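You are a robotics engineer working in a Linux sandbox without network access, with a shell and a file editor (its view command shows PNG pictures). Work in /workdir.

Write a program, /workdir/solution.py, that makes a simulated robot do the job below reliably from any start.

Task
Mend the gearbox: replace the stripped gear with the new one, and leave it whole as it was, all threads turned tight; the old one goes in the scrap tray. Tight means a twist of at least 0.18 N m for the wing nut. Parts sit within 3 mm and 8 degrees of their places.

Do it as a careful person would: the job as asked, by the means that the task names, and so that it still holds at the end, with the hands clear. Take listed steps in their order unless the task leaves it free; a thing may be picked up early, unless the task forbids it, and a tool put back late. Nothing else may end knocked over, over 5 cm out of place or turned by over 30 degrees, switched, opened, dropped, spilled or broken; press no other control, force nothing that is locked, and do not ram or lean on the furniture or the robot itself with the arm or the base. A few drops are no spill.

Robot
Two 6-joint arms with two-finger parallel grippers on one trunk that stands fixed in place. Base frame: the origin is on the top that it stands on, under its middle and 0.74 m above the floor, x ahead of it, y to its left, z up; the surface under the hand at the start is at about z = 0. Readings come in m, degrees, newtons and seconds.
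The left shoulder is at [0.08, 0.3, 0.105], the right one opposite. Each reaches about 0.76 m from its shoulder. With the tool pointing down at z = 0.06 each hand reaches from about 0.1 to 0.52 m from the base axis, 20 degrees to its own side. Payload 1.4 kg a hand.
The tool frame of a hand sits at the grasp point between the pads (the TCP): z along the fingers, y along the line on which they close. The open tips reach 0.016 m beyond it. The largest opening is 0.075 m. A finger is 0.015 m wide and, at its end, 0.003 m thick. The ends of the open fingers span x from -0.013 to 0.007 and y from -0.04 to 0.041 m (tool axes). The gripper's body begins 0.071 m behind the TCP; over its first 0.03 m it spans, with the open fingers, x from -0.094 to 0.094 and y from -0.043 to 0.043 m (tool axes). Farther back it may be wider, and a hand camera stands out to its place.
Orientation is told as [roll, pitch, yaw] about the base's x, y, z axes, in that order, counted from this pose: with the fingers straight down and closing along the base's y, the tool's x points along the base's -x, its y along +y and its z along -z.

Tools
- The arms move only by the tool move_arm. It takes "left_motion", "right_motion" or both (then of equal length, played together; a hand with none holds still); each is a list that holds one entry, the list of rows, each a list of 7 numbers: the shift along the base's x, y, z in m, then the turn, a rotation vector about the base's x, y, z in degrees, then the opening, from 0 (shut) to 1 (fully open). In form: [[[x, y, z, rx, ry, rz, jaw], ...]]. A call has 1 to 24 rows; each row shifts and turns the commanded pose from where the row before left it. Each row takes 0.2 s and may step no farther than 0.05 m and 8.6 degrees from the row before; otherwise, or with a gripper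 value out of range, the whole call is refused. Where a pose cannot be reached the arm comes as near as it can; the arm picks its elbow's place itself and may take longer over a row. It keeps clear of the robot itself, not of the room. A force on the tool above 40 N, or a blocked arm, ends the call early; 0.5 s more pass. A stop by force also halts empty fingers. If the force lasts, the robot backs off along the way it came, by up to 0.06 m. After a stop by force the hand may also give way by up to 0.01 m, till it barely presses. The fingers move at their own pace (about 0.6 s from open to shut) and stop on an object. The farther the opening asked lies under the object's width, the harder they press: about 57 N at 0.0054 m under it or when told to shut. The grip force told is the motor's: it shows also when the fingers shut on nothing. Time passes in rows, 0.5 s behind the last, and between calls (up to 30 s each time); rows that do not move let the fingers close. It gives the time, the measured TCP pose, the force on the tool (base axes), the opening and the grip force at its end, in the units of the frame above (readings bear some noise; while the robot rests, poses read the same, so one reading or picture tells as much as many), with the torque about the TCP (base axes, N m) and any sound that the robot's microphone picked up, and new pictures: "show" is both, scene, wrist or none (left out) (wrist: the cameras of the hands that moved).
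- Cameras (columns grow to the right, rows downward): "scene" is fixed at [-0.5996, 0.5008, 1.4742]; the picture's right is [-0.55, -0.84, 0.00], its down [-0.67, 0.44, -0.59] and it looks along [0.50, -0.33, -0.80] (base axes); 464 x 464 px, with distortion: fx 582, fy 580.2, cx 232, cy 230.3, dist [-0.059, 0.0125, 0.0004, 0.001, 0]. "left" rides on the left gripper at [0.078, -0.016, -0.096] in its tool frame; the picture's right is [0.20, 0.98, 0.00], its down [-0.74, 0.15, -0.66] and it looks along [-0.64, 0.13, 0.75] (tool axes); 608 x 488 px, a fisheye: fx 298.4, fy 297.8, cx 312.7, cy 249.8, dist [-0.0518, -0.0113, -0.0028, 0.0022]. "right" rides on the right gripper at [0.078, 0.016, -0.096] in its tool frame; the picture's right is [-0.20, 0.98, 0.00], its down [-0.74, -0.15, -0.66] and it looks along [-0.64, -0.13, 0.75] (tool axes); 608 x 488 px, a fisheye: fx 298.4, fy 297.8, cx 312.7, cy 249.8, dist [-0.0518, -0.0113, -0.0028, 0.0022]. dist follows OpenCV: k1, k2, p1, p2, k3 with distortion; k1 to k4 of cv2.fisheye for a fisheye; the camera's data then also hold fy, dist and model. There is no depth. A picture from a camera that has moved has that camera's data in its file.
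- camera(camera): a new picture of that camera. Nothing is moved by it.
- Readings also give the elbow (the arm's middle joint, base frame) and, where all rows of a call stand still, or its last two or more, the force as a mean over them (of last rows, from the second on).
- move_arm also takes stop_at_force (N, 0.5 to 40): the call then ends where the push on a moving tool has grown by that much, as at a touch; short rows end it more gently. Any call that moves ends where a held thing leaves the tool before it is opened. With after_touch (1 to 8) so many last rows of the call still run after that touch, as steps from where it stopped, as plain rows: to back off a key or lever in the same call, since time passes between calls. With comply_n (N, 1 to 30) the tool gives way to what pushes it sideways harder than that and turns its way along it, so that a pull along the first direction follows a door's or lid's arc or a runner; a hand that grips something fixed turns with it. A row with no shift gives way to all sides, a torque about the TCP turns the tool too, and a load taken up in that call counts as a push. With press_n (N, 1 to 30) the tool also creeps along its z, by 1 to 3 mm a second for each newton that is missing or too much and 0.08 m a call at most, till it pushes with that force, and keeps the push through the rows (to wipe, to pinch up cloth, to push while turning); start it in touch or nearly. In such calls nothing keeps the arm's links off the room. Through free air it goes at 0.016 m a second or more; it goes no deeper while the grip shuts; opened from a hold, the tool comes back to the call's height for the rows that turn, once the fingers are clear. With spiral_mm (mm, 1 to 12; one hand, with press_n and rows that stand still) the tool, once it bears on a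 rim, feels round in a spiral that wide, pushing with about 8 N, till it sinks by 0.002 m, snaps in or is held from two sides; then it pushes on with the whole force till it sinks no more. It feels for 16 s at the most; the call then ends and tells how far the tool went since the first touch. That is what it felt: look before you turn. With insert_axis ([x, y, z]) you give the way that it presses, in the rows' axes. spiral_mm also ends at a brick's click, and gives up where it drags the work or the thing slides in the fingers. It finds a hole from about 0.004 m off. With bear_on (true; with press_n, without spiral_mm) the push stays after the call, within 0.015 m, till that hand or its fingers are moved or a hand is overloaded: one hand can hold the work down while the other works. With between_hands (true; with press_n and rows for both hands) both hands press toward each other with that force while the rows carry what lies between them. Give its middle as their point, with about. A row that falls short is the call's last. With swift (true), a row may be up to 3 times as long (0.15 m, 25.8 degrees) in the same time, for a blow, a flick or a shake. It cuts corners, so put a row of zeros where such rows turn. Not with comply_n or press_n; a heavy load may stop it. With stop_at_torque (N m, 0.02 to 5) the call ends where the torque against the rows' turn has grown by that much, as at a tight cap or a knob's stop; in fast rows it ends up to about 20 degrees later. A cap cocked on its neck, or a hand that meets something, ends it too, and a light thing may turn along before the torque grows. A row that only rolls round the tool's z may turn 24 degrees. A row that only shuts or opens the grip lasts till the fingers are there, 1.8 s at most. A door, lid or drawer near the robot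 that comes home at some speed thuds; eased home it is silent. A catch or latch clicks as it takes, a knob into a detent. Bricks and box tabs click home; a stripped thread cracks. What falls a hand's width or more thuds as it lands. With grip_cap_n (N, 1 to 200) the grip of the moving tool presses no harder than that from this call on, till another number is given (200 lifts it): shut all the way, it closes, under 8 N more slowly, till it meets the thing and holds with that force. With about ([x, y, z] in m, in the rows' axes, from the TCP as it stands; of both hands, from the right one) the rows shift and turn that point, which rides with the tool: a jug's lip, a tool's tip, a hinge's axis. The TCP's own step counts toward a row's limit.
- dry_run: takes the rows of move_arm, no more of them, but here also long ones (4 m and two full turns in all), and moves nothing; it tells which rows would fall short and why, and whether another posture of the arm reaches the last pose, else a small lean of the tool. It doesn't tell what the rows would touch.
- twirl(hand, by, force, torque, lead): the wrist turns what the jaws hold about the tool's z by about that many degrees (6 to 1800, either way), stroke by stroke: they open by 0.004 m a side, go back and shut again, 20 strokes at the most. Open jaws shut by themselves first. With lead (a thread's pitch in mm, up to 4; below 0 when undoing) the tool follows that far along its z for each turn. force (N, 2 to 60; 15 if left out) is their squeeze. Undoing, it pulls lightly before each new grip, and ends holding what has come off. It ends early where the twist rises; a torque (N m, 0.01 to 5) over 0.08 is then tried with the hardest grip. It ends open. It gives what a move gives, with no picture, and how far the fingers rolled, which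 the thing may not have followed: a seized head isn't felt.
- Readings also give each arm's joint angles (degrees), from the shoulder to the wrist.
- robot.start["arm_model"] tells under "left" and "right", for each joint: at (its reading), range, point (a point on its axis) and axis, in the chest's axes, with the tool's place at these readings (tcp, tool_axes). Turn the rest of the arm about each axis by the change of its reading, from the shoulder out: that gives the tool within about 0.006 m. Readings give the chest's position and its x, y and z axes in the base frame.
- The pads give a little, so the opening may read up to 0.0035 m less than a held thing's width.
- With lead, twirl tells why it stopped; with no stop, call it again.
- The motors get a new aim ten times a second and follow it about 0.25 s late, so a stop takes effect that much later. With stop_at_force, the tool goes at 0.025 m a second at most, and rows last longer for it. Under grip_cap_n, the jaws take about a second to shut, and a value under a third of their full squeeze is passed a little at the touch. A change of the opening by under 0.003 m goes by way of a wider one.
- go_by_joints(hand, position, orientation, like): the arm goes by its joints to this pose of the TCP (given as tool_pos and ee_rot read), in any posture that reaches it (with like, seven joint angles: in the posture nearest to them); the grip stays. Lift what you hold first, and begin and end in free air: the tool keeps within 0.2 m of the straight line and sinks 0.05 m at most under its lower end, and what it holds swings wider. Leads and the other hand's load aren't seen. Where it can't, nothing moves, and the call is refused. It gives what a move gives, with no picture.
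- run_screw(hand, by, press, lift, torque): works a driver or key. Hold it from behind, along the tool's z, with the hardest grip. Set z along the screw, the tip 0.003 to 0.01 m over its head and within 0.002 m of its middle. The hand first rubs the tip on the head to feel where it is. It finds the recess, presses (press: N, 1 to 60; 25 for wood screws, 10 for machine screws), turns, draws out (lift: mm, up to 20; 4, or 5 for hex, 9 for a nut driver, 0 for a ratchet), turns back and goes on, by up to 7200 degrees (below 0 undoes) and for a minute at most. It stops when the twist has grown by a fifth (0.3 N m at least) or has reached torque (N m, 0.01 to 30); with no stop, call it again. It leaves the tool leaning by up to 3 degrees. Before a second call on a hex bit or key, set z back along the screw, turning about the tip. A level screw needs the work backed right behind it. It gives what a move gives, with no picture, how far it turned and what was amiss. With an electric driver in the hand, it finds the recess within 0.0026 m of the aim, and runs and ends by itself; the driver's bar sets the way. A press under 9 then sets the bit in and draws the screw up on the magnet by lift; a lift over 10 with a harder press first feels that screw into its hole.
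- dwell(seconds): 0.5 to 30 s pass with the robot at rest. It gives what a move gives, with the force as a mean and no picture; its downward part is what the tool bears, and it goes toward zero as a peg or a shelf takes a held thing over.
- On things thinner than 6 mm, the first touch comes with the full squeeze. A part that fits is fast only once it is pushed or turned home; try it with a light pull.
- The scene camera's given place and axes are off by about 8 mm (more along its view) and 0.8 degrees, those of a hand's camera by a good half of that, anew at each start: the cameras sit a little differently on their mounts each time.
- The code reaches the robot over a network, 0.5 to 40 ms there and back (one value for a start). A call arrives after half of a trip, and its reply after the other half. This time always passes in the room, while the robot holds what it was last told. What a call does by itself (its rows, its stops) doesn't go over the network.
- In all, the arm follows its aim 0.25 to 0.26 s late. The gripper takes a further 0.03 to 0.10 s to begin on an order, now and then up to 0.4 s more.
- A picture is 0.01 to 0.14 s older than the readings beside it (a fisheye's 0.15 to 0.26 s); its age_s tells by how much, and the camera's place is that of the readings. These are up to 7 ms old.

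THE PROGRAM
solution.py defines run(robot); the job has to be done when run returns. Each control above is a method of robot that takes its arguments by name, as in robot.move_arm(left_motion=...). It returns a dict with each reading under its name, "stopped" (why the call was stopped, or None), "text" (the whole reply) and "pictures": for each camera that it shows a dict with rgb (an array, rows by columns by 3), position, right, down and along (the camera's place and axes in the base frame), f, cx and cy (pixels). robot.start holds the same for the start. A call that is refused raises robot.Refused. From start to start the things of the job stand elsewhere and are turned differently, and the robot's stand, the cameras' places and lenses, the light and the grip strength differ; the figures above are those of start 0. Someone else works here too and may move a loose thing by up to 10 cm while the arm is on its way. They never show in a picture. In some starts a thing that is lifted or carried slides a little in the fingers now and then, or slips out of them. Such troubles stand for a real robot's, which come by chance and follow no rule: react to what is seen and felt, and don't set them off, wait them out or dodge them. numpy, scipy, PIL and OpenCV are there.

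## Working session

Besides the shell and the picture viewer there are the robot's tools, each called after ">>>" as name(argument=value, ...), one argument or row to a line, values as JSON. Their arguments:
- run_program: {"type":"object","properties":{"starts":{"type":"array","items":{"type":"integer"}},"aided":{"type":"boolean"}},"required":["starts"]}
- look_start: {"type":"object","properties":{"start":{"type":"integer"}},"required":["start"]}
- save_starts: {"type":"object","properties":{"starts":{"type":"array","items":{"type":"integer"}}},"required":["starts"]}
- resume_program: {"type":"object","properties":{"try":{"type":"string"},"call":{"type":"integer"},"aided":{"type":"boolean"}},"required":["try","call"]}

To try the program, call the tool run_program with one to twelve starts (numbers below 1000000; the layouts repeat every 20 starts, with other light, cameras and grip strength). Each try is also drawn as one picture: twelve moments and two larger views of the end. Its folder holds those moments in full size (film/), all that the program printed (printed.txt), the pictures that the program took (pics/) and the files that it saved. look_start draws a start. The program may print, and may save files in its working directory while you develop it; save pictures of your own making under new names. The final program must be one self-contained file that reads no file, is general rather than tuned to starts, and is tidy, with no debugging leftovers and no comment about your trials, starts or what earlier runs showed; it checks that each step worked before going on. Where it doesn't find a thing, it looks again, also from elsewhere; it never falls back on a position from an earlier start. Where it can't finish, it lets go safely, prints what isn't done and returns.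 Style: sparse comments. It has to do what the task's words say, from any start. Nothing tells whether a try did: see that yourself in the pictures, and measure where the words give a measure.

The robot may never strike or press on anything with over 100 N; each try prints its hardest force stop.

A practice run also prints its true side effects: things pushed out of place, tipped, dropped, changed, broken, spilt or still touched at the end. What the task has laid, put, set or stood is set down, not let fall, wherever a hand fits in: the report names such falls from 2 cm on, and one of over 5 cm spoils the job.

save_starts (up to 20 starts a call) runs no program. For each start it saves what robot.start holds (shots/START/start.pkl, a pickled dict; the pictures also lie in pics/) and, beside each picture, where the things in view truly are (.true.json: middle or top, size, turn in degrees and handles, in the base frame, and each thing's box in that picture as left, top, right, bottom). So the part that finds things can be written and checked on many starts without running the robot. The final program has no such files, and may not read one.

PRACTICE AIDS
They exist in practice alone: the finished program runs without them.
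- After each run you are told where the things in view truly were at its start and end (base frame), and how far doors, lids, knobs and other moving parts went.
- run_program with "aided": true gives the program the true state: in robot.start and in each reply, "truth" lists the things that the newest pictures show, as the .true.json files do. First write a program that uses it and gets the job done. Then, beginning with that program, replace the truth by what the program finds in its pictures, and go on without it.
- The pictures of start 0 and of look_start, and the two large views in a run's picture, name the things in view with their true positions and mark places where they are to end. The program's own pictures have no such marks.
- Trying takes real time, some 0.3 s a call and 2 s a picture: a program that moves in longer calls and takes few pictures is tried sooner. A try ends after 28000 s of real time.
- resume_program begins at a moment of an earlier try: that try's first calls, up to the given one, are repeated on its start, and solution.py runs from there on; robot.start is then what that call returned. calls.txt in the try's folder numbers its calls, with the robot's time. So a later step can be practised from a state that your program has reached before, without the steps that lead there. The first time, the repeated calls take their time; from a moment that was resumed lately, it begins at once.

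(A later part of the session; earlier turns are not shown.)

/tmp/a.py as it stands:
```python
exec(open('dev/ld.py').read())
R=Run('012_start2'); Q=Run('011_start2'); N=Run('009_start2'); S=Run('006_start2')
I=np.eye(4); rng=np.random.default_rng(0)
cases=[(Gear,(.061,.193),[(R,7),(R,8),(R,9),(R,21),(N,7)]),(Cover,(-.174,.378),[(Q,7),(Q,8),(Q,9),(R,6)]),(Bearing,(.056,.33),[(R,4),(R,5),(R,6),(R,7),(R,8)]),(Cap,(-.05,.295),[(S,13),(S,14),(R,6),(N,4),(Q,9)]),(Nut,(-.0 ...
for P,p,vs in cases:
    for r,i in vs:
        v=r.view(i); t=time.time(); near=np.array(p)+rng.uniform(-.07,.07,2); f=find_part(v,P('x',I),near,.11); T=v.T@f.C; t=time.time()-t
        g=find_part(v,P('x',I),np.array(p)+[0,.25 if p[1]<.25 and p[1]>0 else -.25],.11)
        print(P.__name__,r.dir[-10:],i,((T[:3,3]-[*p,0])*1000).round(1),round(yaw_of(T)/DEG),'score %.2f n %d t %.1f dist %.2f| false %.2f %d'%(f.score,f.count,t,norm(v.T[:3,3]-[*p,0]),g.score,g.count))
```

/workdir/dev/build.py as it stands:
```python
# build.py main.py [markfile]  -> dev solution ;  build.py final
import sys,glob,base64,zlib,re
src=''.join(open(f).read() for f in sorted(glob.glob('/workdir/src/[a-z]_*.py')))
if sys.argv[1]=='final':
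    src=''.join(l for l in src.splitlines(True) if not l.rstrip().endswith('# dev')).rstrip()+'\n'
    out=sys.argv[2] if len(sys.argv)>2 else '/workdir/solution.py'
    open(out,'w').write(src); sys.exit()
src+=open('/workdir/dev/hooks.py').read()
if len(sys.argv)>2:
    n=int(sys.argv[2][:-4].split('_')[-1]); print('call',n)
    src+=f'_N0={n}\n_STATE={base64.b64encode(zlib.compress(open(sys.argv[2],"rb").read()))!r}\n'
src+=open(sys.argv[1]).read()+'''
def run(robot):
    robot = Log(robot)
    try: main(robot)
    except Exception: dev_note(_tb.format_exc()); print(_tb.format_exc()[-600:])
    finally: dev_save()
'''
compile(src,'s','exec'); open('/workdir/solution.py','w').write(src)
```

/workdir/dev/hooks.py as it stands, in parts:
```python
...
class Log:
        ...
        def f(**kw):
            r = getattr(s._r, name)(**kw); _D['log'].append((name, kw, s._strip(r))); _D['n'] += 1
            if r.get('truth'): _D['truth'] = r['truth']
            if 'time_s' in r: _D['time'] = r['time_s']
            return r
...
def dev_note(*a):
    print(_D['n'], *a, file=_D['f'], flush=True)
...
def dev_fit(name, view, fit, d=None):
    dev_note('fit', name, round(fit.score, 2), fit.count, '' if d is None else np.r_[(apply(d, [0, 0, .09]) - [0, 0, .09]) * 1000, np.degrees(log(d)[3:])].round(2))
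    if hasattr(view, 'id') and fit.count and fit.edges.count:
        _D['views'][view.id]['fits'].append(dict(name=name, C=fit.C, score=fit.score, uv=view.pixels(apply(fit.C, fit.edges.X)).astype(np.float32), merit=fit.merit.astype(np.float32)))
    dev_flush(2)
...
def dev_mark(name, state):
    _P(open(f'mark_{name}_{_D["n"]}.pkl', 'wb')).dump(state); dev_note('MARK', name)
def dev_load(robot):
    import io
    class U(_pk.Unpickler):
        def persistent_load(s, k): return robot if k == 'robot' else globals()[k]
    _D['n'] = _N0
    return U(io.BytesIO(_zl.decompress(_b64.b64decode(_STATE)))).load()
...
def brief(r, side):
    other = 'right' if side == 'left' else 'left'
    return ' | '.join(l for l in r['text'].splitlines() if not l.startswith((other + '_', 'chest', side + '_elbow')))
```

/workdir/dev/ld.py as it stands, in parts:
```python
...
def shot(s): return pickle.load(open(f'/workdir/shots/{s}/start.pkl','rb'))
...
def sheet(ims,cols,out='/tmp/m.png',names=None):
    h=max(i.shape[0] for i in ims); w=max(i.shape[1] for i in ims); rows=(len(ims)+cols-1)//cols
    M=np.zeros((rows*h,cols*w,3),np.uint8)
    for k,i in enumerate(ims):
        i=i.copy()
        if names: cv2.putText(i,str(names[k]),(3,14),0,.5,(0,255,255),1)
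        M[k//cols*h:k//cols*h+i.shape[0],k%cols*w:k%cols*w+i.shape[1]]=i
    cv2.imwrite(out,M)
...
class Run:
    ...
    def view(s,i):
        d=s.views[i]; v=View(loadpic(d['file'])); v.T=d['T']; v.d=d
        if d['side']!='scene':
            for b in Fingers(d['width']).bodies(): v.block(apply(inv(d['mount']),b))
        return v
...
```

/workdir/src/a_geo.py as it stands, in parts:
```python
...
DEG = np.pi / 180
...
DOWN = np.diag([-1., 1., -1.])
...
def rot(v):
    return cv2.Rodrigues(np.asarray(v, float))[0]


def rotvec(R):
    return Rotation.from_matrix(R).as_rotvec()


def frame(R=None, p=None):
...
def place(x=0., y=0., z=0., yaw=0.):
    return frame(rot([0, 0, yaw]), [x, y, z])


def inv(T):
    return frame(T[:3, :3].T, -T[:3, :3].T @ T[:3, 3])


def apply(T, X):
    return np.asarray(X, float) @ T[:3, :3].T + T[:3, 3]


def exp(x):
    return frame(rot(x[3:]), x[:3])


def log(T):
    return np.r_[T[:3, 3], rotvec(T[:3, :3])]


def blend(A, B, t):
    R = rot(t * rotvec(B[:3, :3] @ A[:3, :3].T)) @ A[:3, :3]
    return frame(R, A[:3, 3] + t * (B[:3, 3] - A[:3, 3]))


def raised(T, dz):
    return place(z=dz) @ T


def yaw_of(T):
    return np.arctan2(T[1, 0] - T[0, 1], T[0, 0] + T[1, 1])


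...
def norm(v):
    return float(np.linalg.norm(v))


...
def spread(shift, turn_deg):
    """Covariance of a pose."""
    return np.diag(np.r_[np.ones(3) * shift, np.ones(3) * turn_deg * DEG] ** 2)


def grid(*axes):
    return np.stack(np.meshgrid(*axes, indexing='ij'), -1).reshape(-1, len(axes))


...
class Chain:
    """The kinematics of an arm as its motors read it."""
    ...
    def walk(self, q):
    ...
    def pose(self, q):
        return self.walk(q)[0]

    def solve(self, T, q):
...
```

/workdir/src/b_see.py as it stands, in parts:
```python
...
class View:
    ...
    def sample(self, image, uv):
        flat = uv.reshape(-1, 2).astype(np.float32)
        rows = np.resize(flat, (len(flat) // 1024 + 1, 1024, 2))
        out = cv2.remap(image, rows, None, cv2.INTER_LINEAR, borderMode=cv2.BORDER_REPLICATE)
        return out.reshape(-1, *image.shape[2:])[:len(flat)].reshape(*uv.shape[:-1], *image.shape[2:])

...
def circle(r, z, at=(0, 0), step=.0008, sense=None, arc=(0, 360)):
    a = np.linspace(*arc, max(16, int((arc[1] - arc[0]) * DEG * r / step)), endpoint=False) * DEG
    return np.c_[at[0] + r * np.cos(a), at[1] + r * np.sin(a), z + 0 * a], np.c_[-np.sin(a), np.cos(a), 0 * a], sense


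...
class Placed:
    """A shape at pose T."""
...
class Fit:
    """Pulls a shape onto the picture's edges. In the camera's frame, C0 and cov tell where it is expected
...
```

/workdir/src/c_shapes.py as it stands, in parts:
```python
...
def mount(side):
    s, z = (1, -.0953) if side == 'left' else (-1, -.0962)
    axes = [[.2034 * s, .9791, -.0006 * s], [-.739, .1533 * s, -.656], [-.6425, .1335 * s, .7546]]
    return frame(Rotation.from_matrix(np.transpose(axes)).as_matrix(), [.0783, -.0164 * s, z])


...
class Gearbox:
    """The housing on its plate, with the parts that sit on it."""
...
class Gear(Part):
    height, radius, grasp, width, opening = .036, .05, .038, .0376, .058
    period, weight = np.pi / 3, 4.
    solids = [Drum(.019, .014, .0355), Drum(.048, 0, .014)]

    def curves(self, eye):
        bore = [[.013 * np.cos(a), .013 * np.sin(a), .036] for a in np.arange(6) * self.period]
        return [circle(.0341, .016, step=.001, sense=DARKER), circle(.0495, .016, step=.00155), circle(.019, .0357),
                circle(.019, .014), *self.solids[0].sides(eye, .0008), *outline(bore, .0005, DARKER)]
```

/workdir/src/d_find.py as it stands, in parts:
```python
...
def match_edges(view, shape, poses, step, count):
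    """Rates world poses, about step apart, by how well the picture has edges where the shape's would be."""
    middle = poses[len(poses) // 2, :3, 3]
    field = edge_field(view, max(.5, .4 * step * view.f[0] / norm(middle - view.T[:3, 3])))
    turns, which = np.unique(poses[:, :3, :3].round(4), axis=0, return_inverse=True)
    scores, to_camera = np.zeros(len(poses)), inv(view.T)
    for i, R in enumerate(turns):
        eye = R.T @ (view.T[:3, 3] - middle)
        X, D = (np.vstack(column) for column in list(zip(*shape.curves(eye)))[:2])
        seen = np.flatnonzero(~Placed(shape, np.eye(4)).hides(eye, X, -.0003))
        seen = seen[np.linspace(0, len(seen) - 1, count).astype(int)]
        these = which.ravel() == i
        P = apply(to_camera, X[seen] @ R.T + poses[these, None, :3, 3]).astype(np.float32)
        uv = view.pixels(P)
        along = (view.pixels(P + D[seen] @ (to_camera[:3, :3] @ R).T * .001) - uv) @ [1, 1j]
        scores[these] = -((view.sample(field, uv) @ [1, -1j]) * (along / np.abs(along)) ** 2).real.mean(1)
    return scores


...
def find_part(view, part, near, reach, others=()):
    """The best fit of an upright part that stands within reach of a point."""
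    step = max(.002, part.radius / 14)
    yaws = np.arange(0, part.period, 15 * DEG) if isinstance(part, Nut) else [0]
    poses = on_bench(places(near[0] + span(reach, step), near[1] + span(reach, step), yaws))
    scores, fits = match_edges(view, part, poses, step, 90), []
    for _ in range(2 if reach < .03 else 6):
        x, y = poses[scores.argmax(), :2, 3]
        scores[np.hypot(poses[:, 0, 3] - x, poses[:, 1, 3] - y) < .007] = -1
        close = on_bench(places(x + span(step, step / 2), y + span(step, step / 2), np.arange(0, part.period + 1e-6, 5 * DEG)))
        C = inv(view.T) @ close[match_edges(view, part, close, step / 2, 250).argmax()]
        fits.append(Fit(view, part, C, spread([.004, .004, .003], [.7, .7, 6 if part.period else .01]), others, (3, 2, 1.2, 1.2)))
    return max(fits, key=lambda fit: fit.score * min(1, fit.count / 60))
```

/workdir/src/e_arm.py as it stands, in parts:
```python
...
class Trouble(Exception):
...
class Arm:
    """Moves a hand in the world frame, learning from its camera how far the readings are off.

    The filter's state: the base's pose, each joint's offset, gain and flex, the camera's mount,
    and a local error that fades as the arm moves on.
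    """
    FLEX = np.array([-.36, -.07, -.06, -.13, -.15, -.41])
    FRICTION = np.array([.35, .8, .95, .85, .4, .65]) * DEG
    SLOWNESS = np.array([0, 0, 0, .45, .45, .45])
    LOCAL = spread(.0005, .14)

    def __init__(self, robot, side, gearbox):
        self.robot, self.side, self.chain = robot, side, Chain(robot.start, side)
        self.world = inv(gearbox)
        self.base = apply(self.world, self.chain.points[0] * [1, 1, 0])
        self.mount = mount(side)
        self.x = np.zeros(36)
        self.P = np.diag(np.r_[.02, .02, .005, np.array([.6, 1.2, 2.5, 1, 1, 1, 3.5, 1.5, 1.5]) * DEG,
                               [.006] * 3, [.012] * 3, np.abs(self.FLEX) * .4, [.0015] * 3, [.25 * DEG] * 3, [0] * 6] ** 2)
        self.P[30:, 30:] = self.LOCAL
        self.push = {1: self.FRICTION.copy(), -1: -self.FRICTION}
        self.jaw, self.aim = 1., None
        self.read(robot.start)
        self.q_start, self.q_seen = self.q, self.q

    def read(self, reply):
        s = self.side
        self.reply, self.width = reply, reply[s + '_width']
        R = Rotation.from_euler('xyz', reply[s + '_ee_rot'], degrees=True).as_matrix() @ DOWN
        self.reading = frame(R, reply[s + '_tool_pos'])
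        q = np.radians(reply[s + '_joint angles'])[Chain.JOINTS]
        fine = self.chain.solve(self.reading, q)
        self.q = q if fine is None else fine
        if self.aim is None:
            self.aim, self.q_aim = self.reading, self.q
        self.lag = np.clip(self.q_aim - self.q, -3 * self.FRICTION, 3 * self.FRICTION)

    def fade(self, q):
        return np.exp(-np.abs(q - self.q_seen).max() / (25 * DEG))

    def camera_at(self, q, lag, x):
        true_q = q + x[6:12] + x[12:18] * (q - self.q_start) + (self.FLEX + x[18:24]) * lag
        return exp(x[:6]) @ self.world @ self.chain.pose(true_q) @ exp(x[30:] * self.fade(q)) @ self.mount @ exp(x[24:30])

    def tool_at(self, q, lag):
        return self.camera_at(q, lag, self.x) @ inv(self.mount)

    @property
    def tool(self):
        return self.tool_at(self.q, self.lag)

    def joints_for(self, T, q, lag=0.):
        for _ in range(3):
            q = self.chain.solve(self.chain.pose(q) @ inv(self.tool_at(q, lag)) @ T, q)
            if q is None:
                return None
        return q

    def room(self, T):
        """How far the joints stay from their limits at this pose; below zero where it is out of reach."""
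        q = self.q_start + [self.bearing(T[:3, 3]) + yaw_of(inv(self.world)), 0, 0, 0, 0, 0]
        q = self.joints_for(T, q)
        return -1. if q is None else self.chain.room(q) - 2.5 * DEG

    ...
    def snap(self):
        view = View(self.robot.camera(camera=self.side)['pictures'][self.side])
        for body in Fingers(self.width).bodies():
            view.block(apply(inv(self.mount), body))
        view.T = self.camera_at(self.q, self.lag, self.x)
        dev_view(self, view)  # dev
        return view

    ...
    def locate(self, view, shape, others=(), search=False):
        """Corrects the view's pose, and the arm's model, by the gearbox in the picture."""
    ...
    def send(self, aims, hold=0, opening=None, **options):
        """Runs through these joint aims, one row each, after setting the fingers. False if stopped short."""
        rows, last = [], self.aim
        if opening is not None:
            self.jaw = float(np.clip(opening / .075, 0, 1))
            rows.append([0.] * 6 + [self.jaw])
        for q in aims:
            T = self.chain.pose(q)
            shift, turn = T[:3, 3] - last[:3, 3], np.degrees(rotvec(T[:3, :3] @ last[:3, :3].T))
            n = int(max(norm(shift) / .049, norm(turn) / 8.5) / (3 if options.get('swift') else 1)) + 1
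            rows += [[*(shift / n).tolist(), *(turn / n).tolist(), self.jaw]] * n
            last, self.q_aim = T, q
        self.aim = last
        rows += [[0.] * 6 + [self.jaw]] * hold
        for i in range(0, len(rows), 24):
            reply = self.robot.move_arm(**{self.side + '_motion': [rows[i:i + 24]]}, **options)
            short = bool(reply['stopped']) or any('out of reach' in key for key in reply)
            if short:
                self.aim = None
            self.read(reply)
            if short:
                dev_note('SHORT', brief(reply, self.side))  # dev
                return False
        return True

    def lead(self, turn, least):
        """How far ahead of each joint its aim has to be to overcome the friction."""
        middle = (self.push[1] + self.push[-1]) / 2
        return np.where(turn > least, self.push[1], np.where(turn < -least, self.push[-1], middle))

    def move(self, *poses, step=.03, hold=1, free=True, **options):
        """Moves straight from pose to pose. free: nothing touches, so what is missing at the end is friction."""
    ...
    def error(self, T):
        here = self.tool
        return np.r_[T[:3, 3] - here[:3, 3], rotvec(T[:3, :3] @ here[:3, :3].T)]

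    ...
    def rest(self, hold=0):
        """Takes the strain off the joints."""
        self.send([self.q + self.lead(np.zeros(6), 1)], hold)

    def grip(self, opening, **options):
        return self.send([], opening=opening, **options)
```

```bash
cd /workdir; python - <<'E'
s=open('src/d_find.py').read()
s=s.replace('''        scores[these] = -((view.sample(field, uv) @ [1, -1j]) * (along / np.abs(along)) ** 2).real.mean(1)
''','''        expected = -(along / np.abs(along)) ** 2
        scores[these] = ((view.sample(field, uv) @ [1, -1j]) * (expected - expected.mean(1, keepdims=True))).real.mean(1)
''').replace("2 if reach < .03 else 6","2 if reach < .03 else 10")
open('src/d_find.py','w').write(s)
E
python /tmp/a.py | grep Nut
cat > exp/e8.py <<'E'
def hand(p,yaw,t): return frame(rot([0,0,yaw*DEG])@rot([0,-t*DEG,0])@DOWN,p)
def ident(A,n,rng,tag):
    q0=A.q_aim.copy(); out=[]
    for k in range(n):
        m=np.exp(rng.uniform(np.log(.3),np.log(5)))*DEG
        d=rng.normal(size=6)*m; q=np.clip(A.q_aim+d,q0-np.array([8,4,4,6,6,20])*DEG,q0+np.array([8,4,4,6,6,20])*DEG)
        rows=int(rng.integers(1,5)); qa=A.q_aim; qb=A.q
        A.send([qa+(q-qa)*(i+1)/rows for i in range(rows)],0); q1=A.q; r=A.reply
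        A.send([],1); out.append(dict(qa=qa,qb=qb,aim=q,rows=rows,q1=q1,q2=A.q,F=A.reply[A.side+'_force'],w=A.width))
    _pk.dump(out,open(tag+'.pkl','wb'))
def main(robot):
    arms=dev_load(robot); A=arms['left']; rng=np.random.default_rng(1)
    A.push={1:A.FRICTION.copy(),-1:-A.FRICTION}
    A.move(hand([-.02,.2,.13],-10,8),free=False); ident(A,50,rng,'id0')
    gear=Gear('new gear',place(z=.033)); box=Gearbox()
    T=hand([.061,.193,.038],-24,5)
    A.move(raised(T,.06),free=False,opening=.058); v=A.snap(); A.locate(v,box); f=find_part(v,gear,(.061,.193),.02); dev_fit('gear',v,f); P=v.T@f.C; dev_note(log(P))
    T=hand(apply(P,[0,0,.038]),yaw_of(P)/DEG-60,5); T=T@frame(p=[.0025,0,0])
    A.move(T,step=.01,free=False); v=A.snap(); A.locate(v,box); f=find_part(v,gear,(.061,.193),.02); dev_fit('gear',v,f); dev_note(log(v.T@f.C),A.error(T))
    A.rest(); A.grip(0); dev_note(brief(A.reply,'left')); v=A.snap(); f=Fit(v,gear,f.C,spread(.002,2)); dev_fit('gear',v,f); dev_note('grip',log(inv(A.mount@f.C)@frame(DOWN)))
    A.move(raised(T,.03),step=.01,free=False); dev_note(A.error(raised(T,.03)))
    v=A.snap(); f=Fit(v,gear,f.C,spread(.002,2)); dev_fit('gear',v,f); dev_note('grip',log(inv(A.mount@f.C)@frame(DOWN))); A.locate(v,box,[Placed(gear,f.C)])
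    A.move(hand([-.02,.2,.14],-10,8),free=False); 
    v=A.snap(); f=Fit(v,gear,f.C,spread(.002,2)); dev_fit('gear',v,f); dev_note('grip',log(inv(A.mount@f.C)@frame(DOWN))); A.locate(v,box,[Placed(gear,f.C)])
    ident(A,36,rng,'id1')
    v=A.snap(); f=Fit(v,gear,f.C,spread(.002,2)); dev_fit('gear',v,f); dev_note('grip',log(inv(A.mount@f.C)@frame(DOWN))); A.locate(v,box,[Placed(gear,f.C)])
    dev_mark('gearheld',dict(arms=arms,C=f.C))
E
python dev/build.py exp/e8.py runs/012_start2/mark_bare_370.pkl
```

```text
Nut 009_start2 3 [0.1 1.8 1.4] 24 score 0.69 n 180 t 5.1 dist 0.17| false 0.25 80
Nut 009_start2 4 [ 2.8  1.6 -0.8] 24 score 0.66 n 174 t 4.5 dist 0.17| false 0.14 174
Nut 009_start2 5 [2.5 3.  1.4] 25 score 0.54 n 174 t 5.0 dist 0.16| false 0.55 42
Nut 009_start2 6 [1.6 1.1 0.4] 24 score 0.58 n 176 t 5.5 dist 0.18| false 0.08 61
Nut 012_start2 7 [ 1.3  2.8 -4.2] 24 score 0.56 n 184 t 5.5 dist 0.19| false 0.32 167
Nut 012_start2 8 [ 2.8  2.7 -1.4] 24 score 0.48 n 178 t 4.0 dist 0.17| false 0.40 167
Nut 012_start2 9 [122.9 -94.7  10. ] 0 score 0.43 n 173 t 4.8 dist 0.23| false 0.34 170
Nut 009_start2 7 [ 0.7  1.5 -0.4] 24 score 0.64 n 175 t 4.6 dist 0.25| false 0.09 166
Nut 009_start2 15 [-0.8 -0.4 11.2] 129 score 0.68 n 184 t 5.3 dist 0.18| false 0.64 26
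Nut 009_start2 16 [-3.2 -5.7  8.8] 130 score 0.59 n 188 t 5.2 dist 0.25| false 0.25 140
Nut 012_start2 22 [-1.1 -2.7  7.9] 130 score 0.57 n 168 t 5.9 dist 0.33| false 0.44 152
Nut 011_start2 0 [-0.1 -0.3  8.8] 129 score 0.59 n 179 t 5.6 dist 0.27| false 0.38 83
call 370
```

>>> resume_program(
  try="012_start2",
  call=370,
  aided=true,
)

```text
start 2: the program ran to its end; ended at 667 s after 185 calls; force stops 0; side effects: sd wheel is still touched; picture: runs/013_start2/film.png
truly, at the start (base frame, m): new gear middle [0.371, 0.293, 0.018], turned 7.0 degrees; gearbox cover middle [0.31, 0.1, 0.072], turned -90.0 degrees; wing nut middle [0.31, 0.173, 0.073], turned -90.0 degrees; wing nut middle [0.31, 0.027, 0.073], turned -90.0 degrees; spline cap middle [0.31, 0.1, 0.108], turned -90.0 degrees; scrap tray top [0.32, -0.22, 0.004], turned -90.0 degrees; scrap tray middle [0.32, -0.22, 0.015], turned -90.0 degrees; parts bin middle [0.665, -0.43, 0.063], turned -88.0 degrees; leaflet middle [0.617, 0.052, 0.133], turned -98.0 degrees
truly, at the end (base frame, m): new gear middle [0.266, 0.292, 0.136], turned 14.0 degrees; shaft bearing middle [0.366, 0.43, 0.006], turned -33.0 degrees; gearbox cover middle [0.136, 0.478, 0.016], turned -30.0 degrees; wing nut middle [0.286, 0.299, 0.01], turned -65.0 degrees; wing nut middle [0.269, -0.041, 0.02], turned -140.0 degrees; spline cap middle [0.26, 0.395, 0.016], turned -28.0 degrees; stripped gear middle [0.318, -0.222, 0.022], turned -129.0 degrees; scrap tray top [0.32, -0.22, 0.004], turned -90.0 degrees; scrap tray middle [0.32, -0.22, 0.015], turned -90.0 degrees; leaflet middle [0.617, 0.052, 0.133], turned -98.0 degrees
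```

```bash
cd /workdir; cut -c1-260 runs/013_start2/dev.txt; cat > /tmp/a.py <<'E'
exec(open('dev/ld.py').read())
ch=Chain(shot(2),'left')
ims=[]
for tag in ('id0','id1'):
    D=pickle.load(open(f'runs/013_start2/{tag}.pkl','rb'))
    g=lambda k: np.degrees([d[k] for d in D])
    mv=g('q2')-g('qb'); lag=g('aim')-g('q2'); creep=g('q2')-g('q1')
    print(tag,'Jz',ch.walk(D[0]['qb'])[1][2].round(3),'F',np.mean([d['F'] for d in D],0))
    for j in range(6):
        p=lag[mv[:,j]>.1,j]; n=lag[mv[:,j]<-.1,j]
        print(j,'+ %.2f %.2f  - %.2f %.2f   b %.2f f %.2f  creep %.3f max %.2f'%(p.mean(),p.std(),n.mean(),n.std(),(p.mean()+n.mean())/2,(p.mean()-n.mean())/2,creep[:,j].std(),abs(creep[:,j]).max()))
        im=np.full((260,300,3),255,np.uint8); cv2.line(im,(150,0),(150,260),(200,200,200)); 
        for y in (-2,-1,0,1,2): cv2.line(im,(0,130-50*y),(300,130-50*y),(220,220,220))
        for m,l,d in zip(mv[:,j],lag[:,j],D): cv2.circle(im,(int(150+40*np.sign(m)*abs(m)**.5),int(130-50*l)),2,[(0,0,255),(0,160,255),(0,160,0),(255,0,0)][d['rows']-1],-1)
        ims.append(im)
sheet(ims,6)
E
python /tmp/a.py
```

```text
371 move 3 [ -9.4449 -12.389   14.664  -11.2918  -1.345  -19.9502] [-0.35 -0.8   0.95 -0.85 -0.4  -0.65] [-0.2379  0.5235 -1.0443  0.381  -0.4244 -0.2852] [ 0.0028  0.0002  0.0028 -0.0079 -0.0008 -0.0017]
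472 move 4 [  4.5071  17.4799 -10.146   -4.6548   1.0105  -1.1611] [ 0.35  0.8  -0.95 -0.85  0.4  -0.65] [-0.4758  0.1614 -0.9584  1.2084  0.2179 -0.4315] [-0.0015  0.005   0.0039  0.0058  0.012   0.0027]
473 view 0 left
473 fit box 0.61 439 [ 3.07 -1.4   1.24 -0.01 -0.11  0.27]
473 fit gear 0.67 389 
473 [0.0619 0.1932 0.0013 0.0049 0.0006 0.6442]
474 move 6 [-0.4127  1.7147  4.2446 -5.7126  0.1737  0.2089] [-0.35  0.8   0.95 -0.85  0.4   0.65] [ 0.0042  0.146  -1.0727  0.8393  0.2446 -0.3635] [ 0.0019  0.001   0.0041  0.0057  0.001  -0.0084]
475 view 1 left
475 fit box 0.59 204 [-0.28 -0.09 -0.66  0.06 -0.   -0.01]
475 fit gear 0.59 326 
475 [0.0604 0.1955 0.0014 0.0034 0.0039 0.6634] [ 0.0017  0.001   0.0036  0.0067  0.0009 -0.0086]
477 time_s: 599.0 | left_tool_pos: [0.3705, 0.2907, 0.0334] | left_ee_rot: [0.6, -8.6, -22.4] | left_force: [1.9, 0.6, 3.5] | left_mean force: [2.64, 0.02, 3.55] | left_moment: [-0.02, 0.38, 0.0] | left_width: 0.0376 | left_grasp_force: 56.1 | left_joint angle
478 view 2 left
478 fit gear 0.58 279 
478 grip [-0.0004  0.0007  0.034  -0.0565 -0.0906 -1.051 ]
479 move 4 [-0.0021 -1.0697 -4.5455  6.0161  0.     -0.4372] [ 0.   -0.8  -0.95  0.85  0.   -0.65] [-0.0223 -1.4667 -1.6252  1.0876  0.0771 -0.0179] [ 0.0044  0.0002  0.015  -0.0002 -0.0339  0.0002]
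479 [ 0.0044  0.0002  0.015  -0.0002 -0.0339  0.0002]
480 view 3 left
480 fit gear 0.61 278 
480 grip [-0.0006  0.0007  0.0341 -0.0541 -0.0909 -1.0472]
480 fit box 0.62 260 [ 0.71 -0.39  0.69 -0.1   0.01  0.12]
481 move 4 [ -1.8765 -16.3465   0.9264  11.6466   0.3883   8.0907] [-0.35 -0.8   0.95  0.85  0.4   0.65] [-0.2385 -0.0436 -2.2032  1.0304  0.2703 -0.3356] [ 0.0039  0.0025  0.0105  0.006  -0.0195 -0.0007]
482 view 4 left
482 fit gear 0.52 279 
482 grip [-0.0004  0.0008  0.0337 -0.0705 -0.1347 -1.0486]
482 fit box 0.65 654 [ 0.03  0.06  0.34 -0.02  0.04  0.1 ]
555 view 5 left
555 fit gear 0.48 279 
555 grip [-0.0003  0.0008  0.0336 -0.0741 -0.1374 -1.0515]
555 fit box 0.63 686 [ 1.96 -0.45  0.43  0.01 -0.2   0.27]
555 MARK gearheld
555 real 303 sim 667.3
id0 Jz [-0.    -0.208 -0.255 -0.003  0.002 -0.   ] F [-0.002  0.322 -0.956]
0 + 0.29 0.21  - -0.18 0.18   b 0.05 f 0.23  creep 0.064 max 0.20
1 + 0.93 0.23  - -0.28 0.21   b 0.32 f 0.61  creep 0.071 max 0.36
2 + -0.57 0.86  - -2.00 0.28   b -1.29 f 0.71  creep 0.087 max 0.29
3 + 1.05 0.39  - 0.09 0.32   b 0.57 f 0.48  creep 0.189 max 1.09
4 + 0.64 0.17  - -0.47 0.22   b 0.09 f 0.55  creep 0.165 max 0.57
5 + 0.23 0.36  - -0.46 0.31   b -0.11 f 0.34  creep 0.248 max 0.95
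id1 Jz [-0.    -0.206 -0.249  0.003  0.     0.001] F [-0.8861  0.275  -5.9361]
0 + 0.08 0.18  - -0.46 0.25   b -0.19 f 0.27  creep 0.059 max 0.18
1 + 0.47 0.08  - -1.03 0.22   b -0.28 f 0.75  creep 0.095 max 0.46
2 + -2.10 0.72  - -2.82 0.46   b -2.46 f 0.36  creep 0.083 max 0.32
3 + 2.03 0.26  - 1.05 0.40   b 1.54 f 0.49  creep 0.152 max 0.63
4 + 0.70 0.30  - -0.54 0.38   b 0.08 f 0.62  creep 0.142 max 0.42
5 + 0.22 0.23  - -0.84 0.30   b -0.31 f 0.53  creep 0.212 max 0.54
```

View /tmp/m.png

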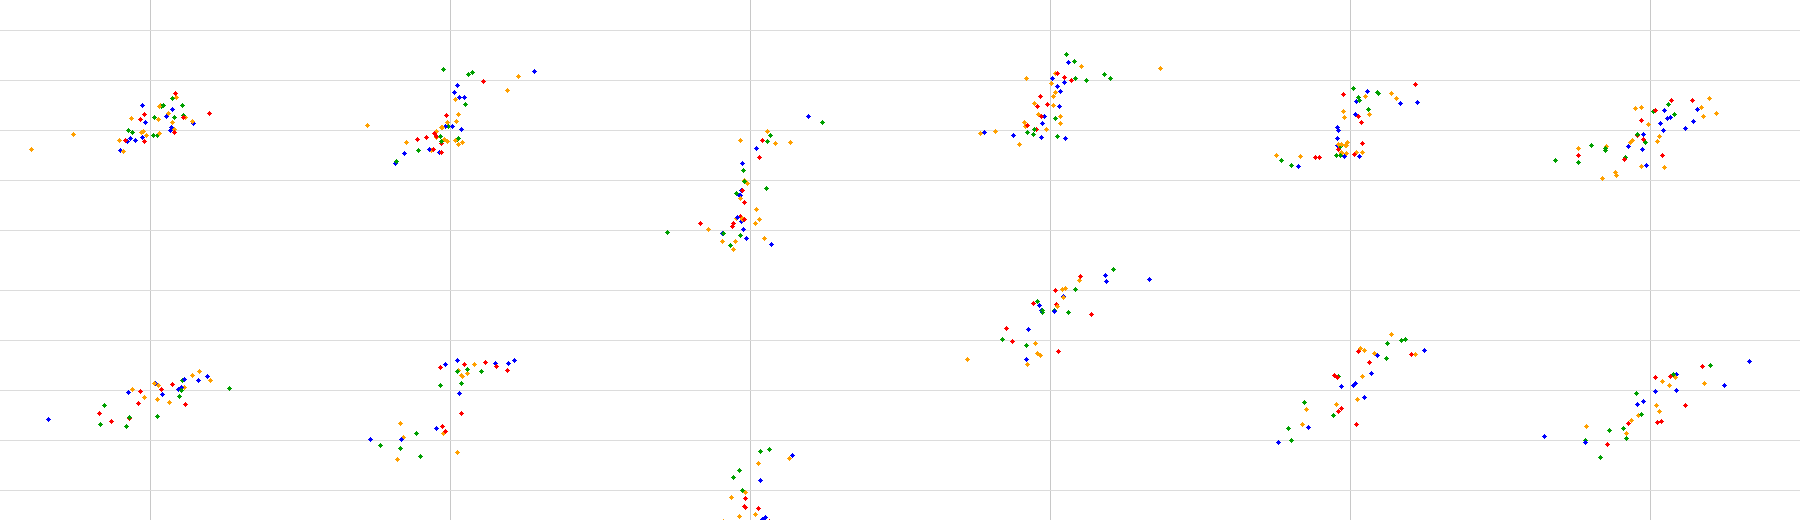

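```bash
cd /workdir; cat > /tmp/a.py <<'E'
exec(open('dev/ld.py').read())
ch=Chain(shot(2),'left'); R=Run('013_start2')
d=[]
for n,kw,r in R.log[2:]:
    if n!='move_arm': continue
    T=frame(Rotation.from_euler('xyz',r['left_ee_rot'],degrees=True).as_matrix()@DOWN,r['left_tool_pos']); q=np.radians(r['left_joint angles'])[Chain.JOINTS]
    d.append(np.degrees(ch.solve(T,q)-q))
d=np.array(d); print(d[:100].mean(0),d[:100].std(0),np.diff(d[:100],axis=0).std(0)/1.41); print(R.log[5][2]['left_joint angles'],R.log[5][2]['left_ee_rot'])
D=pickle.load(open(f'runs/013_start2/id0.pkl','rb'))
g=lambda k: np.degrees([d[k] for d in D])
np.set_printoptions(precision=2,sign=' ',floatmode='fixed')
for k in range(2,34): print(D[k]['rows'],' | '.join('%5.2f %5.2f %5.2f [%5.2f]'%(g('aim')[k,j]-g('qa')[k,j],g('q1')[k,j]-g('qb')[k,j],g('q2')[k,j]-g('q1')[k,j],g('aim')[k,j]-g('q2')[k,j]) for j in (0,1,2,3,5)))
E
python /tmp/a.py
```

```text
[ 0.0272  0.0274 -0.0114 -0.0093  0.0087  0.0218] [0.0474 0.0444 0.0432 0.0431 0.0403 0.056 ] [0.0394 0.0391 0.0388 0.0346 0.0333 0.045 ]
[1.2, -10.3, 0.0, 112.9, 66.0, 88.4, -10.8] [0.6, -11.4, -12.3]
2  0.04  0.22 -0.02 [ 0.32] | -0.31 -0.10 -0.03 [-0.03] | -0.84 -0.00  0.02 [-1.87] | -0.28 -0.32 -0.10 [ 0.14] | -0.30  0.14 -0.01 [-0.75]
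2 -9.50 -8.64 -0.14 [-0.39] | -4.14 -4.12 -0.15 [ 0.09] | -0.83 -0.57  0.10 [-2.22] | -2.00 -1.58 -0.25 [-0.02] |  1.03 -0.21  0.07 [ 0.42]
4  0.00 -0.18 -0.05 [-0.16] |  0.00  0.07  0.01 [ 0.01] |  0.85 -0.05 -0.00 [-1.32] |  0.27 -0.02 -0.00 [ 0.27] | -0.21  0.12 -0.05 [ 0.14]
2  0.04  0.00 -0.01 [-0.11] |  0.00  0.02 -0.07 [ 0.06] | -0.24 -0.02  0.04 [-1.59] | -0.03 -0.01 -0.07 [ 0.32] | -0.04  0.00 -0.00 [ 0.11]
3  0.04  0.01  0.02 [-0.10] |  0.00 -0.00 -0.00 [ 0.06] |  0.75 -0.04  0.01 [-0.81] |  1.13  0.32  0.09 [ 1.04] | -1.03 -0.29 -0.08 [-0.56]
4  0.45  0.30 -0.00 [ 0.06] |  0.00 -0.01 -0.00 [ 0.07] |  0.47  0.03  0.00 [-0.37] | -0.01  0.00  0.00 [ 1.02] | -0.16  0.09 -0.10 [-0.71]
4  0.08  0.03 -0.04 [ 0.15] |  0.00  0.00  0.00 [ 0.07] | -0.34 -0.01 -0.02 [-0.67] |  0.06  0.11  0.03 [ 0.94] |  0.07  0.02 -0.32 [-0.33]
4  1.15  1.02  0.14 [ 0.14] |  5.53  4.46 -0.04 [ 1.17] | -1.34  0.37 -0.08 [-2.30] | -3.66 -2.42 -0.25 [-0.05] |  1.14  0.52  0.25 [ 0.04]
4 -0.69 -0.29 -0.04 [-0.22] | -2.96 -1.23 -0.09 [-0.46] | -0.22 -0.36 -0.10 [-2.06] | -0.89 -0.82 -0.03 [-0.10] |  0.39  0.22 -0.03 [ 0.24]
1  2.75  2.12  0.08 [ 0.32] |  2.11  0.33  0.36 [ 0.96] | -1.37 -1.31 -0.25 [-1.88] | -0.00 -0.03 -0.08 [ 0.01] |  1.46  0.94  0.17 [ 0.58]
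4  0.13  0.17  0.00 [ 0.27] | -0.05  0.02  0.02 [ 0.88] |  0.00 -0.03 -0.02 [-1.83] |  0.52  0.06 -0.00 [ 0.48] | -0.07  0.26  0.00 [ 0.25]
2  0.77  0.63  0.16 [ 0.26] | -1.50 -0.12 -0.10 [-0.41] |  1.99 -0.06  0.26 [-0.04] | -0.29  0.10 -0.03 [ 0.12] |  2.81  2.31  0.43 [ 0.33]
4 -1.21 -0.55  0.00 [-0.41] | -2.10 -1.83  0.00 [-0.67] |  2.43  2.12  0.00 [ 0.28] | -0.15  0.14  0.00 [-0.17] |  0.20  0.13  0.00 [ 0.40]
4  0.07 -0.12 -0.01 [-0.20] |  0.03 -0.30  0.03 [-0.38] | -1.53  0.01 -0.06 [-1.20] |  1.00  0.02  0.04 [ 0.77] |  1.42  1.33  0.08 [ 0.41]
2 -3.58 -3.64 -0.06 [-0.09] | -1.07 -1.08 -0.11 [-0.26] |  1.96  0.89  0.11 [-0.24] |  8.11  6.57  1.09 [ 1.23] | -3.98 -2.72 -0.48 [-0.37]
2  0.00 -0.07  0.03 [-0.05] |  0.00 -0.08 -0.03 [-0.15] |  0.39  0.39  0.02 [-0.27] | -0.29  0.00 -0.00 [ 0.93] | -0.13 -0.08 -0.17 [-0.26]
2  0.00  0.08 -0.11 [-0.02] |  0.00  0.11 -0.02 [-0.24] |  0.01 -0.06  0.01 [-0.20] | -1.81 -0.31 -0.28 [-0.29] |  2.34  1.06  0.59 [ 0.45]
1  0.64  0.32  0.05 [ 0.24] |  0.00 -0.11 -0.01 [-0.13] | -0.28  0.06  0.00 [-0.55] |  0.53 -0.04 -0.01 [ 0.28] | -1.44 -0.37 -0.05 [-0.58]
3 -0.55 -0.30  0.00 [-0.01] |  0.00  0.02  0.02 [-0.17] | -0.84 -0.07 -0.04 [-1.27] | -0.36  0.04  0.00 [-0.12] | -1.09 -1.07 -0.19 [-0.41]
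2 -0.01  0.05  0.01 [-0.07] |  4.19  2.88  0.06 [ 1.07] | -1.10 -0.05 -0.08 [-2.24] | -2.93 -2.68 -0.30 [-0.07] |  3.26  1.80  0.41 [ 0.63]
3  1.04  0.68  0.00 [ 0.28] |  0.11  0.02 -0.05 [ 1.22] | -0.31 -0.25  0.02 [-2.32] | -0.07 -0.08 -0.07 [ 0.01] |  0.06  0.48 -0.09 [ 0.31]
3 -0.53 -0.17 -0.02 [-0.06] |  0.26  0.31  0.02 [ 1.15] | -0.18 -0.39 -0.03 [-2.07] | -0.37 -0.22 -0.08 [-0.05] |  0.41  0.23 -0.01 [ 0.50]
3  0.62  0.13 -0.04 [ 0.47] | -3.57 -1.68 -0.10 [-0.64] |  5.46  2.95  0.29 [ 0.15] |  3.37  2.20  0.08 [ 1.03] | -2.98 -1.73 -0.44 [-0.31]
3  0.14  0.13 -0.01 [ 0.49] | -0.38 -0.70  0.09 [-0.41] |  0.00  0.35 -0.10 [-0.10] |  0.80  0.62  0.24 [ 0.98] |  0.03  0.01 -0.02 [-0.26]
1  0.62  0.37  0.02 [ 0.73] |  0.09 -0.03 -0.01 [-0.27] |  0.00  0.09  0.01 [-0.20] | -0.60 -0.08 -0.01 [ 0.48] |  1.13  0.17  0.12 [ 0.58]
3 -0.45  0.02 -0.01 [ 0.26] | -0.02  0.02 -0.07 [-0.24] | -0.85 -0.05  0.03 [-1.03] |  1.26  0.34  0.04 [ 1.36] | -0.20  0.02 -0.01 [ 0.38]
1 -0.86 -0.37 -0.02 [-0.22] | -0.32 -0.12 -0.05 [-0.39] | -0.75 -0.11  0.06 [-1.73] | -0.18  0.19 -0.06 [ 1.05] | -0.58 -0.07 -0.03 [-0.11]
4  0.03 -0.04  0.00 [-0.16] | -0.14 -0.09  0.02 [-0.46] |  0.35 -0.05 -0.02 [-1.31] | -0.15  0.04 -0.01 [ 0.86] | -0.31 -0.03  0.00 [-0.39]
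2 -0.62 -0.36 -0.20 [-0.21] |  0.25 -0.01 -0.00 [-0.19] | -0.56 -0.02 -0.09 [-1.76] | -0.37 -0.07  0.08 [ 0.49] |  0.20 -0.06  0.10 [-0.23]
3  1.36  0.50  0.17 [ 0.49] |  0.84  0.18 -0.03 [ 0.51] | -4.57 -4.18 -0.11 [-2.04] |  2.49  1.51  0.36 [ 1.11] | -3.64 -2.89 -0.34 [-0.64]
2 -0.11  0.35  0.02 [ 0.01] |  0.13  0.05 -0.03 [ 0.62] | -1.00 -0.86 -0.21 [-1.98] |  0.78  0.45  0.16 [ 1.28] | -0.96 -0.43 -0.27 [-0.91]
1  0.33  0.35  0.02 [-0.04] | -0.34  0.01 -0.02 [ 0.28] | -0.06 -0.17 -0.01 [-1.86] |  0.00  0.27  0.03 [ 0.99] |  0.68 -0.05  0.02 [-0.19]
```

```bash
cd /workdir; sed -n 1,200p exp/e1.py | head -40; python - <<'E'
s=open('src/e_arm.py').read()
s=s.replace("""    FRICTION = np.array([.35, .8, .95, .85, .4, .65]) * DEG
""","""    FRICTION = np.array([.3, .78, .98, .62, .55, .5]) * DEG
    STIFFNESS = np.array([80., 80, 80, 5, 5, 5])
    SCATTER = np.array([.15, .15, .15, .2, .2, .25]) * DEG
""")
s=s.replace("""        self.push = {1: self.FRICTION.copy(), -1: -self.FRICTION}
        self.jaw, self.aim = 1., None
""","""        self.drag = np.c_[np.zeros(6), self.FRICTION]
        self.drag_cov = np.array([np.diag([.6 * DEG, .2 * f]) ** 2 for f in self.FRICTION])
        self.jaw, self.aim, self.load = 1., None, 0.
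        self.held, self.hold = None, None
""")
i=s.index("    def lead(self")
s=s[:i]+'''    def lead(self, q, way=0., press=0.):
        """How far each joint's aim has to be from q to bear the load, press down and move that way."""
        lever = self.chain.walk(q + self.x[6:12])[1][2]
        return self.drag[:, 0] + way * self.drag[:, 1] + lever * (self.load - press) / self.STIFFNESS

    def learn(self, way, missing, distance, speed):
        """Updates each joint's bias and friction by what a free move has fallen short."""
        self.drag_cov[:, 0, 0] += (.05 * DEG) ** 2 + min(.01 * distance, .3 * DEG) ** 2
        for j in np.flatnonzero(way):
            h, P = np.array([1, way[j]]), self.drag_cov[j]
            s = h @ P @ h + self.SCATTER[j] ** 2 + (.1 * speed[j]) ** 2
            gain = P @ h / s
            self.drag[j] += gain * np.clip(missing[j], -2.5 * s ** .5, 2.5 * s ** .5)
            P -= np.outer(gain, gain) * s

    def move(self, *poses, step=.03, hold=1, free=True, press=0., **options):
        """Moves straight from pose to pose. free: nothing touches, so what is missing at the end is friction."""
        last, path = self.tool, [self.q]
        for T in poses:
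            d = log(inv(last) @ T)
            n = int(max(norm(d[:3]) / step, norm(d[3:]) / (step * 220 * DEG))) + 1
            for t in np.arange(1, n + 1) / n:
                path.append(self.joints_for(blend(last, T, t), path[-1]))
                if path[-1] is None or self.chain.room(path[-1]) < .3 * DEG:
                    raise Trouble(f'the {self.side} hand cannot reach {np.round(T[:3, 3], 3)}')
            last = T
        path = np.array(path)
        path[0] += self.flex * self.lag
        turns = np.array([path[min(i + 2, len(path) - 1)] - path[max(0, min(i, len(path) - 4))] for i in range(len(path) - 1)])
        ways = np.sign(turns) * (np.abs(turns) > .1 * DEG)
        leads = np.array([self.lead(q, way, press) for q, way in zip(path[1:], ways)])
        goals = path[1:] - self.flex * leads
        ahead = np.vstack([(path[2:] - path[:-2]) / 2 * self.SLOWNESS, np.zeros(6)])
        done = self.send(goals + leads + ahead, hold, **options)
        dev_note('move', len(goals), np.degrees(goals[-1] - self.q).round(2), (self.error(poses[-1]) * [1e3, 1e3, 1e3, 57.3, 57.3, 57.3]).round(1), self.reply[self.side + '_force'], self.reply.get('heard', ''))  # dev
        if done and free:
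            self.learn(ways[-1], goals[-1] - self.q, norm(path[-1, :4] - path[0, :4]), path[-1] - path[-2])
        return done

    def error(self, T):
        here = self.tool
        return np.r_[T[:3, 3] - here[:3, 3], rotvec(T[:3, :3] @ here[:3, :3].T)]

    def settle(self, T, within=.0007, tries=6):
        """Closes in on a pose. Each joint that moves stops a little at random, so as few as possible do."""
        weight = np.array([1, 1, .4, .025, .025, .04])
        for _ in range(tries):
            e = self.error(T) * weight
            dev_note('settle', (self.error(T) * [1e3, 1e3, 1e3, 57.3, 57.3, 57.3]).round(1))  # dev
            if norm(e) < within:
                return True
            J = self.world_jacobian() * weight[:, None]
            e -= J @ (self.flex * (self.lead(self.q) - self.lag))
            options = []
            for use in grid(*[(0, 1)] * 6)[1:]:
                d = np.linalg.lstsq(J * use, e, rcond=1e-6)[0] * use
                options.append((norm(J @ d - e) ** 2 + norm(J * use * self.SCATTER) ** 2, d))
            d = min(options, key=lambda option: option[0])[1]
            way = np.sign(d)
            goal = self.q + d - self.flex * way * self.drag[:, 1]
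            self.send([goal + self.lead(goal, way)], 1)
            self.learn(way, goal - self.q, 0, d)
        return norm(self.error(T) * weight) < 2 * within

    def world_jacobian(self):
        R = self.world[:3, :3]
        J = self.chain.walk(self.q + self.x[6:12])[1]
        return np.vstack([R @ J[:3], R @ J[3:]])

    def dip(self, T, above, below, press=0., within=.0006):
        """Goes down through T from above it to below it, by the shoulder alone for a true aim."""
        q = self.joints_for(T, self.q)
        if q is None:
            raise Trouble(f'the {self.side} hand cannot reach {np.round(T[:3, 3], 3)}')
        rise = np.eye(6)[1] / self.chain.walk(q)[1][2, 1]
        self.settle(self.tool_at(q + rise * above, 0.), within)
        start, way = self.q + self.flex * (self.lag - self.lead(self.q)), -np.sign(rise)
        depth = self.tool[2, 3] - T[2, 3] + below
        goals = [start - rise * d for d in np.linspace(0, depth, int(depth / .003) + 2)[1:]]
        done = self.send([q + self.lead(q, way) for q in goals], 1)
        dev_note('dip', (self.error(T) * [1e3, 1e3, 1e3, 57.3, 57.3, 57.3]).round(1), self.reply[self.side + '_force'], self.reply.get('heard', ''))  # dev
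        return done

    def rest(self, hold=0, **options):
        """Takes the strain off the joints."""
        return self.send([self.q + self.lead(self.q)], hold, **options)

    def grip(self, opening, **options):
        return self.send([], opening=opening, **options)


'''
s=s.replace("def dip(self, T, above, below, press=0., within","def dip(self, T, above, below, within")
s=s.replace("""    def fade(self, q):""","""    @property
    def flex(self):
        return self.FLEX + self.x[18:24]

    def fade(self, q):""")
s=s.replace("""        for q in aims:
            T = self.chain.pose(q)
""","""        for q in aims:
            q = np.clip(q, *(self.chain.limits + [.2 * DEG, -.2 * DEG]).T)
            T = self.chain.pose(q)
""")
s=s.replace("self.lag = np.clip(self.q_aim - self.q, -3 * self.FRICTION, 3 * self.FRICTION)","self.lag = np.clip(self.q_aim - self.q, -4 * DEG, 4 * DEG)")
open('src/e_arm.py','w').write(s)
E
sed -i 's/period, weight = np.pi \/ 3, 4\./period, weight = np.pi \/ 3, 5./' src/c_shapes.py; grep -n "heard" runs/006_start2/dev.txt | cut -c1-80 | head -3; python - <<'E'
exec(open('/workdir/dev/ld.py').read())
R=Run('006_start2'); print(R.log[-1][2].keys()); print([ (i,r.get('heard')) for i,(n,k,r) in enumerate(R.log) if 'pop' in r.get('text','')]); print([l for n,k,r in R.log for l in r.get('text','').splitlines() if 'pop' in l])
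ch=Chain(shot(2),'left'); print(ch.points,np.degrees(ch.limits))
E
```

```text
def tr(name): 
    return [(t['centre'],t['yaw'],t['tilt']) for t in _D.get('truth',[]) if t['name']==name]
def least_tilt(A,p,spin=0):
    for t in np.arange(0,40,2.5)*DEG:
        if A.room(A.facing(p,t,spin))>0: return t
def main(robot):
    v=View(robot.start['pictures']['scene']); G=find_gearbox(v)
    arms={s:Arm(robot,s,G) for s in ('left','right')}
    box=Gearbox()
    for side in ('right','left'):
        A=arms[side]; dev_note(side,A.measure_mount(robot.start['pictures'][side]))
        home=A.tool; u=-A.base/norm(A.base); D=norm(A.base); w=np.cross(UP,u)
        first=True
        up=A.facing(A.base+(home[:3,3]-A.base)*[.8,.8,0]+.17*UP,12*DEG); A.move(up)
        for r,l,z,t,sp in [(D-.09,0,.19,15,0),(D-.08,.05,.17,10,-30),(D-.08,-.05,.17,10,30),(D-.02,0,.17,22,0)]:
            p=A.base+u*min(r,.38)+w*l+z*UP; t=max(t*DEG,least_tilt(A,p,sp*DEG))
            A.move(A.facing(p,t,sp*DEG),hold=2); dev_note('loc',A.locate(A.snap(),box,search=first)); first=False
        if side=='right': A.move(up)
    t=least_tilt(A,[0,0,.16]); dev_note('tilt',t/DEG)
    T=A.facing([0,0,.11],t); A.jaw=.6
    A.move(raised(T,.04),hold=2); A.locate(A.snap(),box)
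    A.move(T,step=.01,hold=2); dev_note(A.settle(T)); A.locate(A.snap(),box); dev_note(A.settle(T)); A.rest(); dev_note('rest',A.error(T))
    dev_note(A.robot.dry_run(left_motion=[[[0,0,0.001,0,0,0,.6]]])['text'])
    A.grip(0); dev_note(A.reply['text'],A.error(T)); A.locate(A.snap(),box)
    A.move(raised(T,.045),step=.005,hold=2,free=False); dev_note(A.reply['text']); box=Gearbox(cap=False); A.locate(A.snap(),box); dev_note(tr('spline cap'))
    dev_mark('cap',arms)
    P=A.facing([-.05,.3,.019],t)
    A.move(raised(P,.14)); A.move(raised(P,.02),hold=2); A.snap(); A.settle(raised(P,.02))
    A.move(raised(P,-.004),step=.003,hold=2,free=False); dev_note(A.reply['text']); A.rest(); A.grip(.05); A.snap()
    A.move(raised(P,.05),step=.01); A.snap(); dev_note(tr('spline cap'))
    A.move(raised(P,.14)); A.move(A.facing([0,.073,.14],5*DEG)); A.locate(A.snap(),box)
    dev_mark('parked',arms)
108:heard: pop
dict_keys(['stopped', 'text', 'taken', 'truth', 'pictures'])
[(40, 'pop')]
['heard: pop']
[[0.0599 0.3001 0.0641]
 [0.0799 0.2999 0.105 ]
 [0.1904 0.2988 0.3448]
 [0.4425 0.2964 0.3531]
 [0.4817 0.296  0.279 ]
 [0.4421 0.2959 0.2438]] [[-148.  173.]
 [ -88.  118.]
 [   2.  175.]
 [ -88.   88.]
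 [   2.  178.]
 [-118.  118.]]
```

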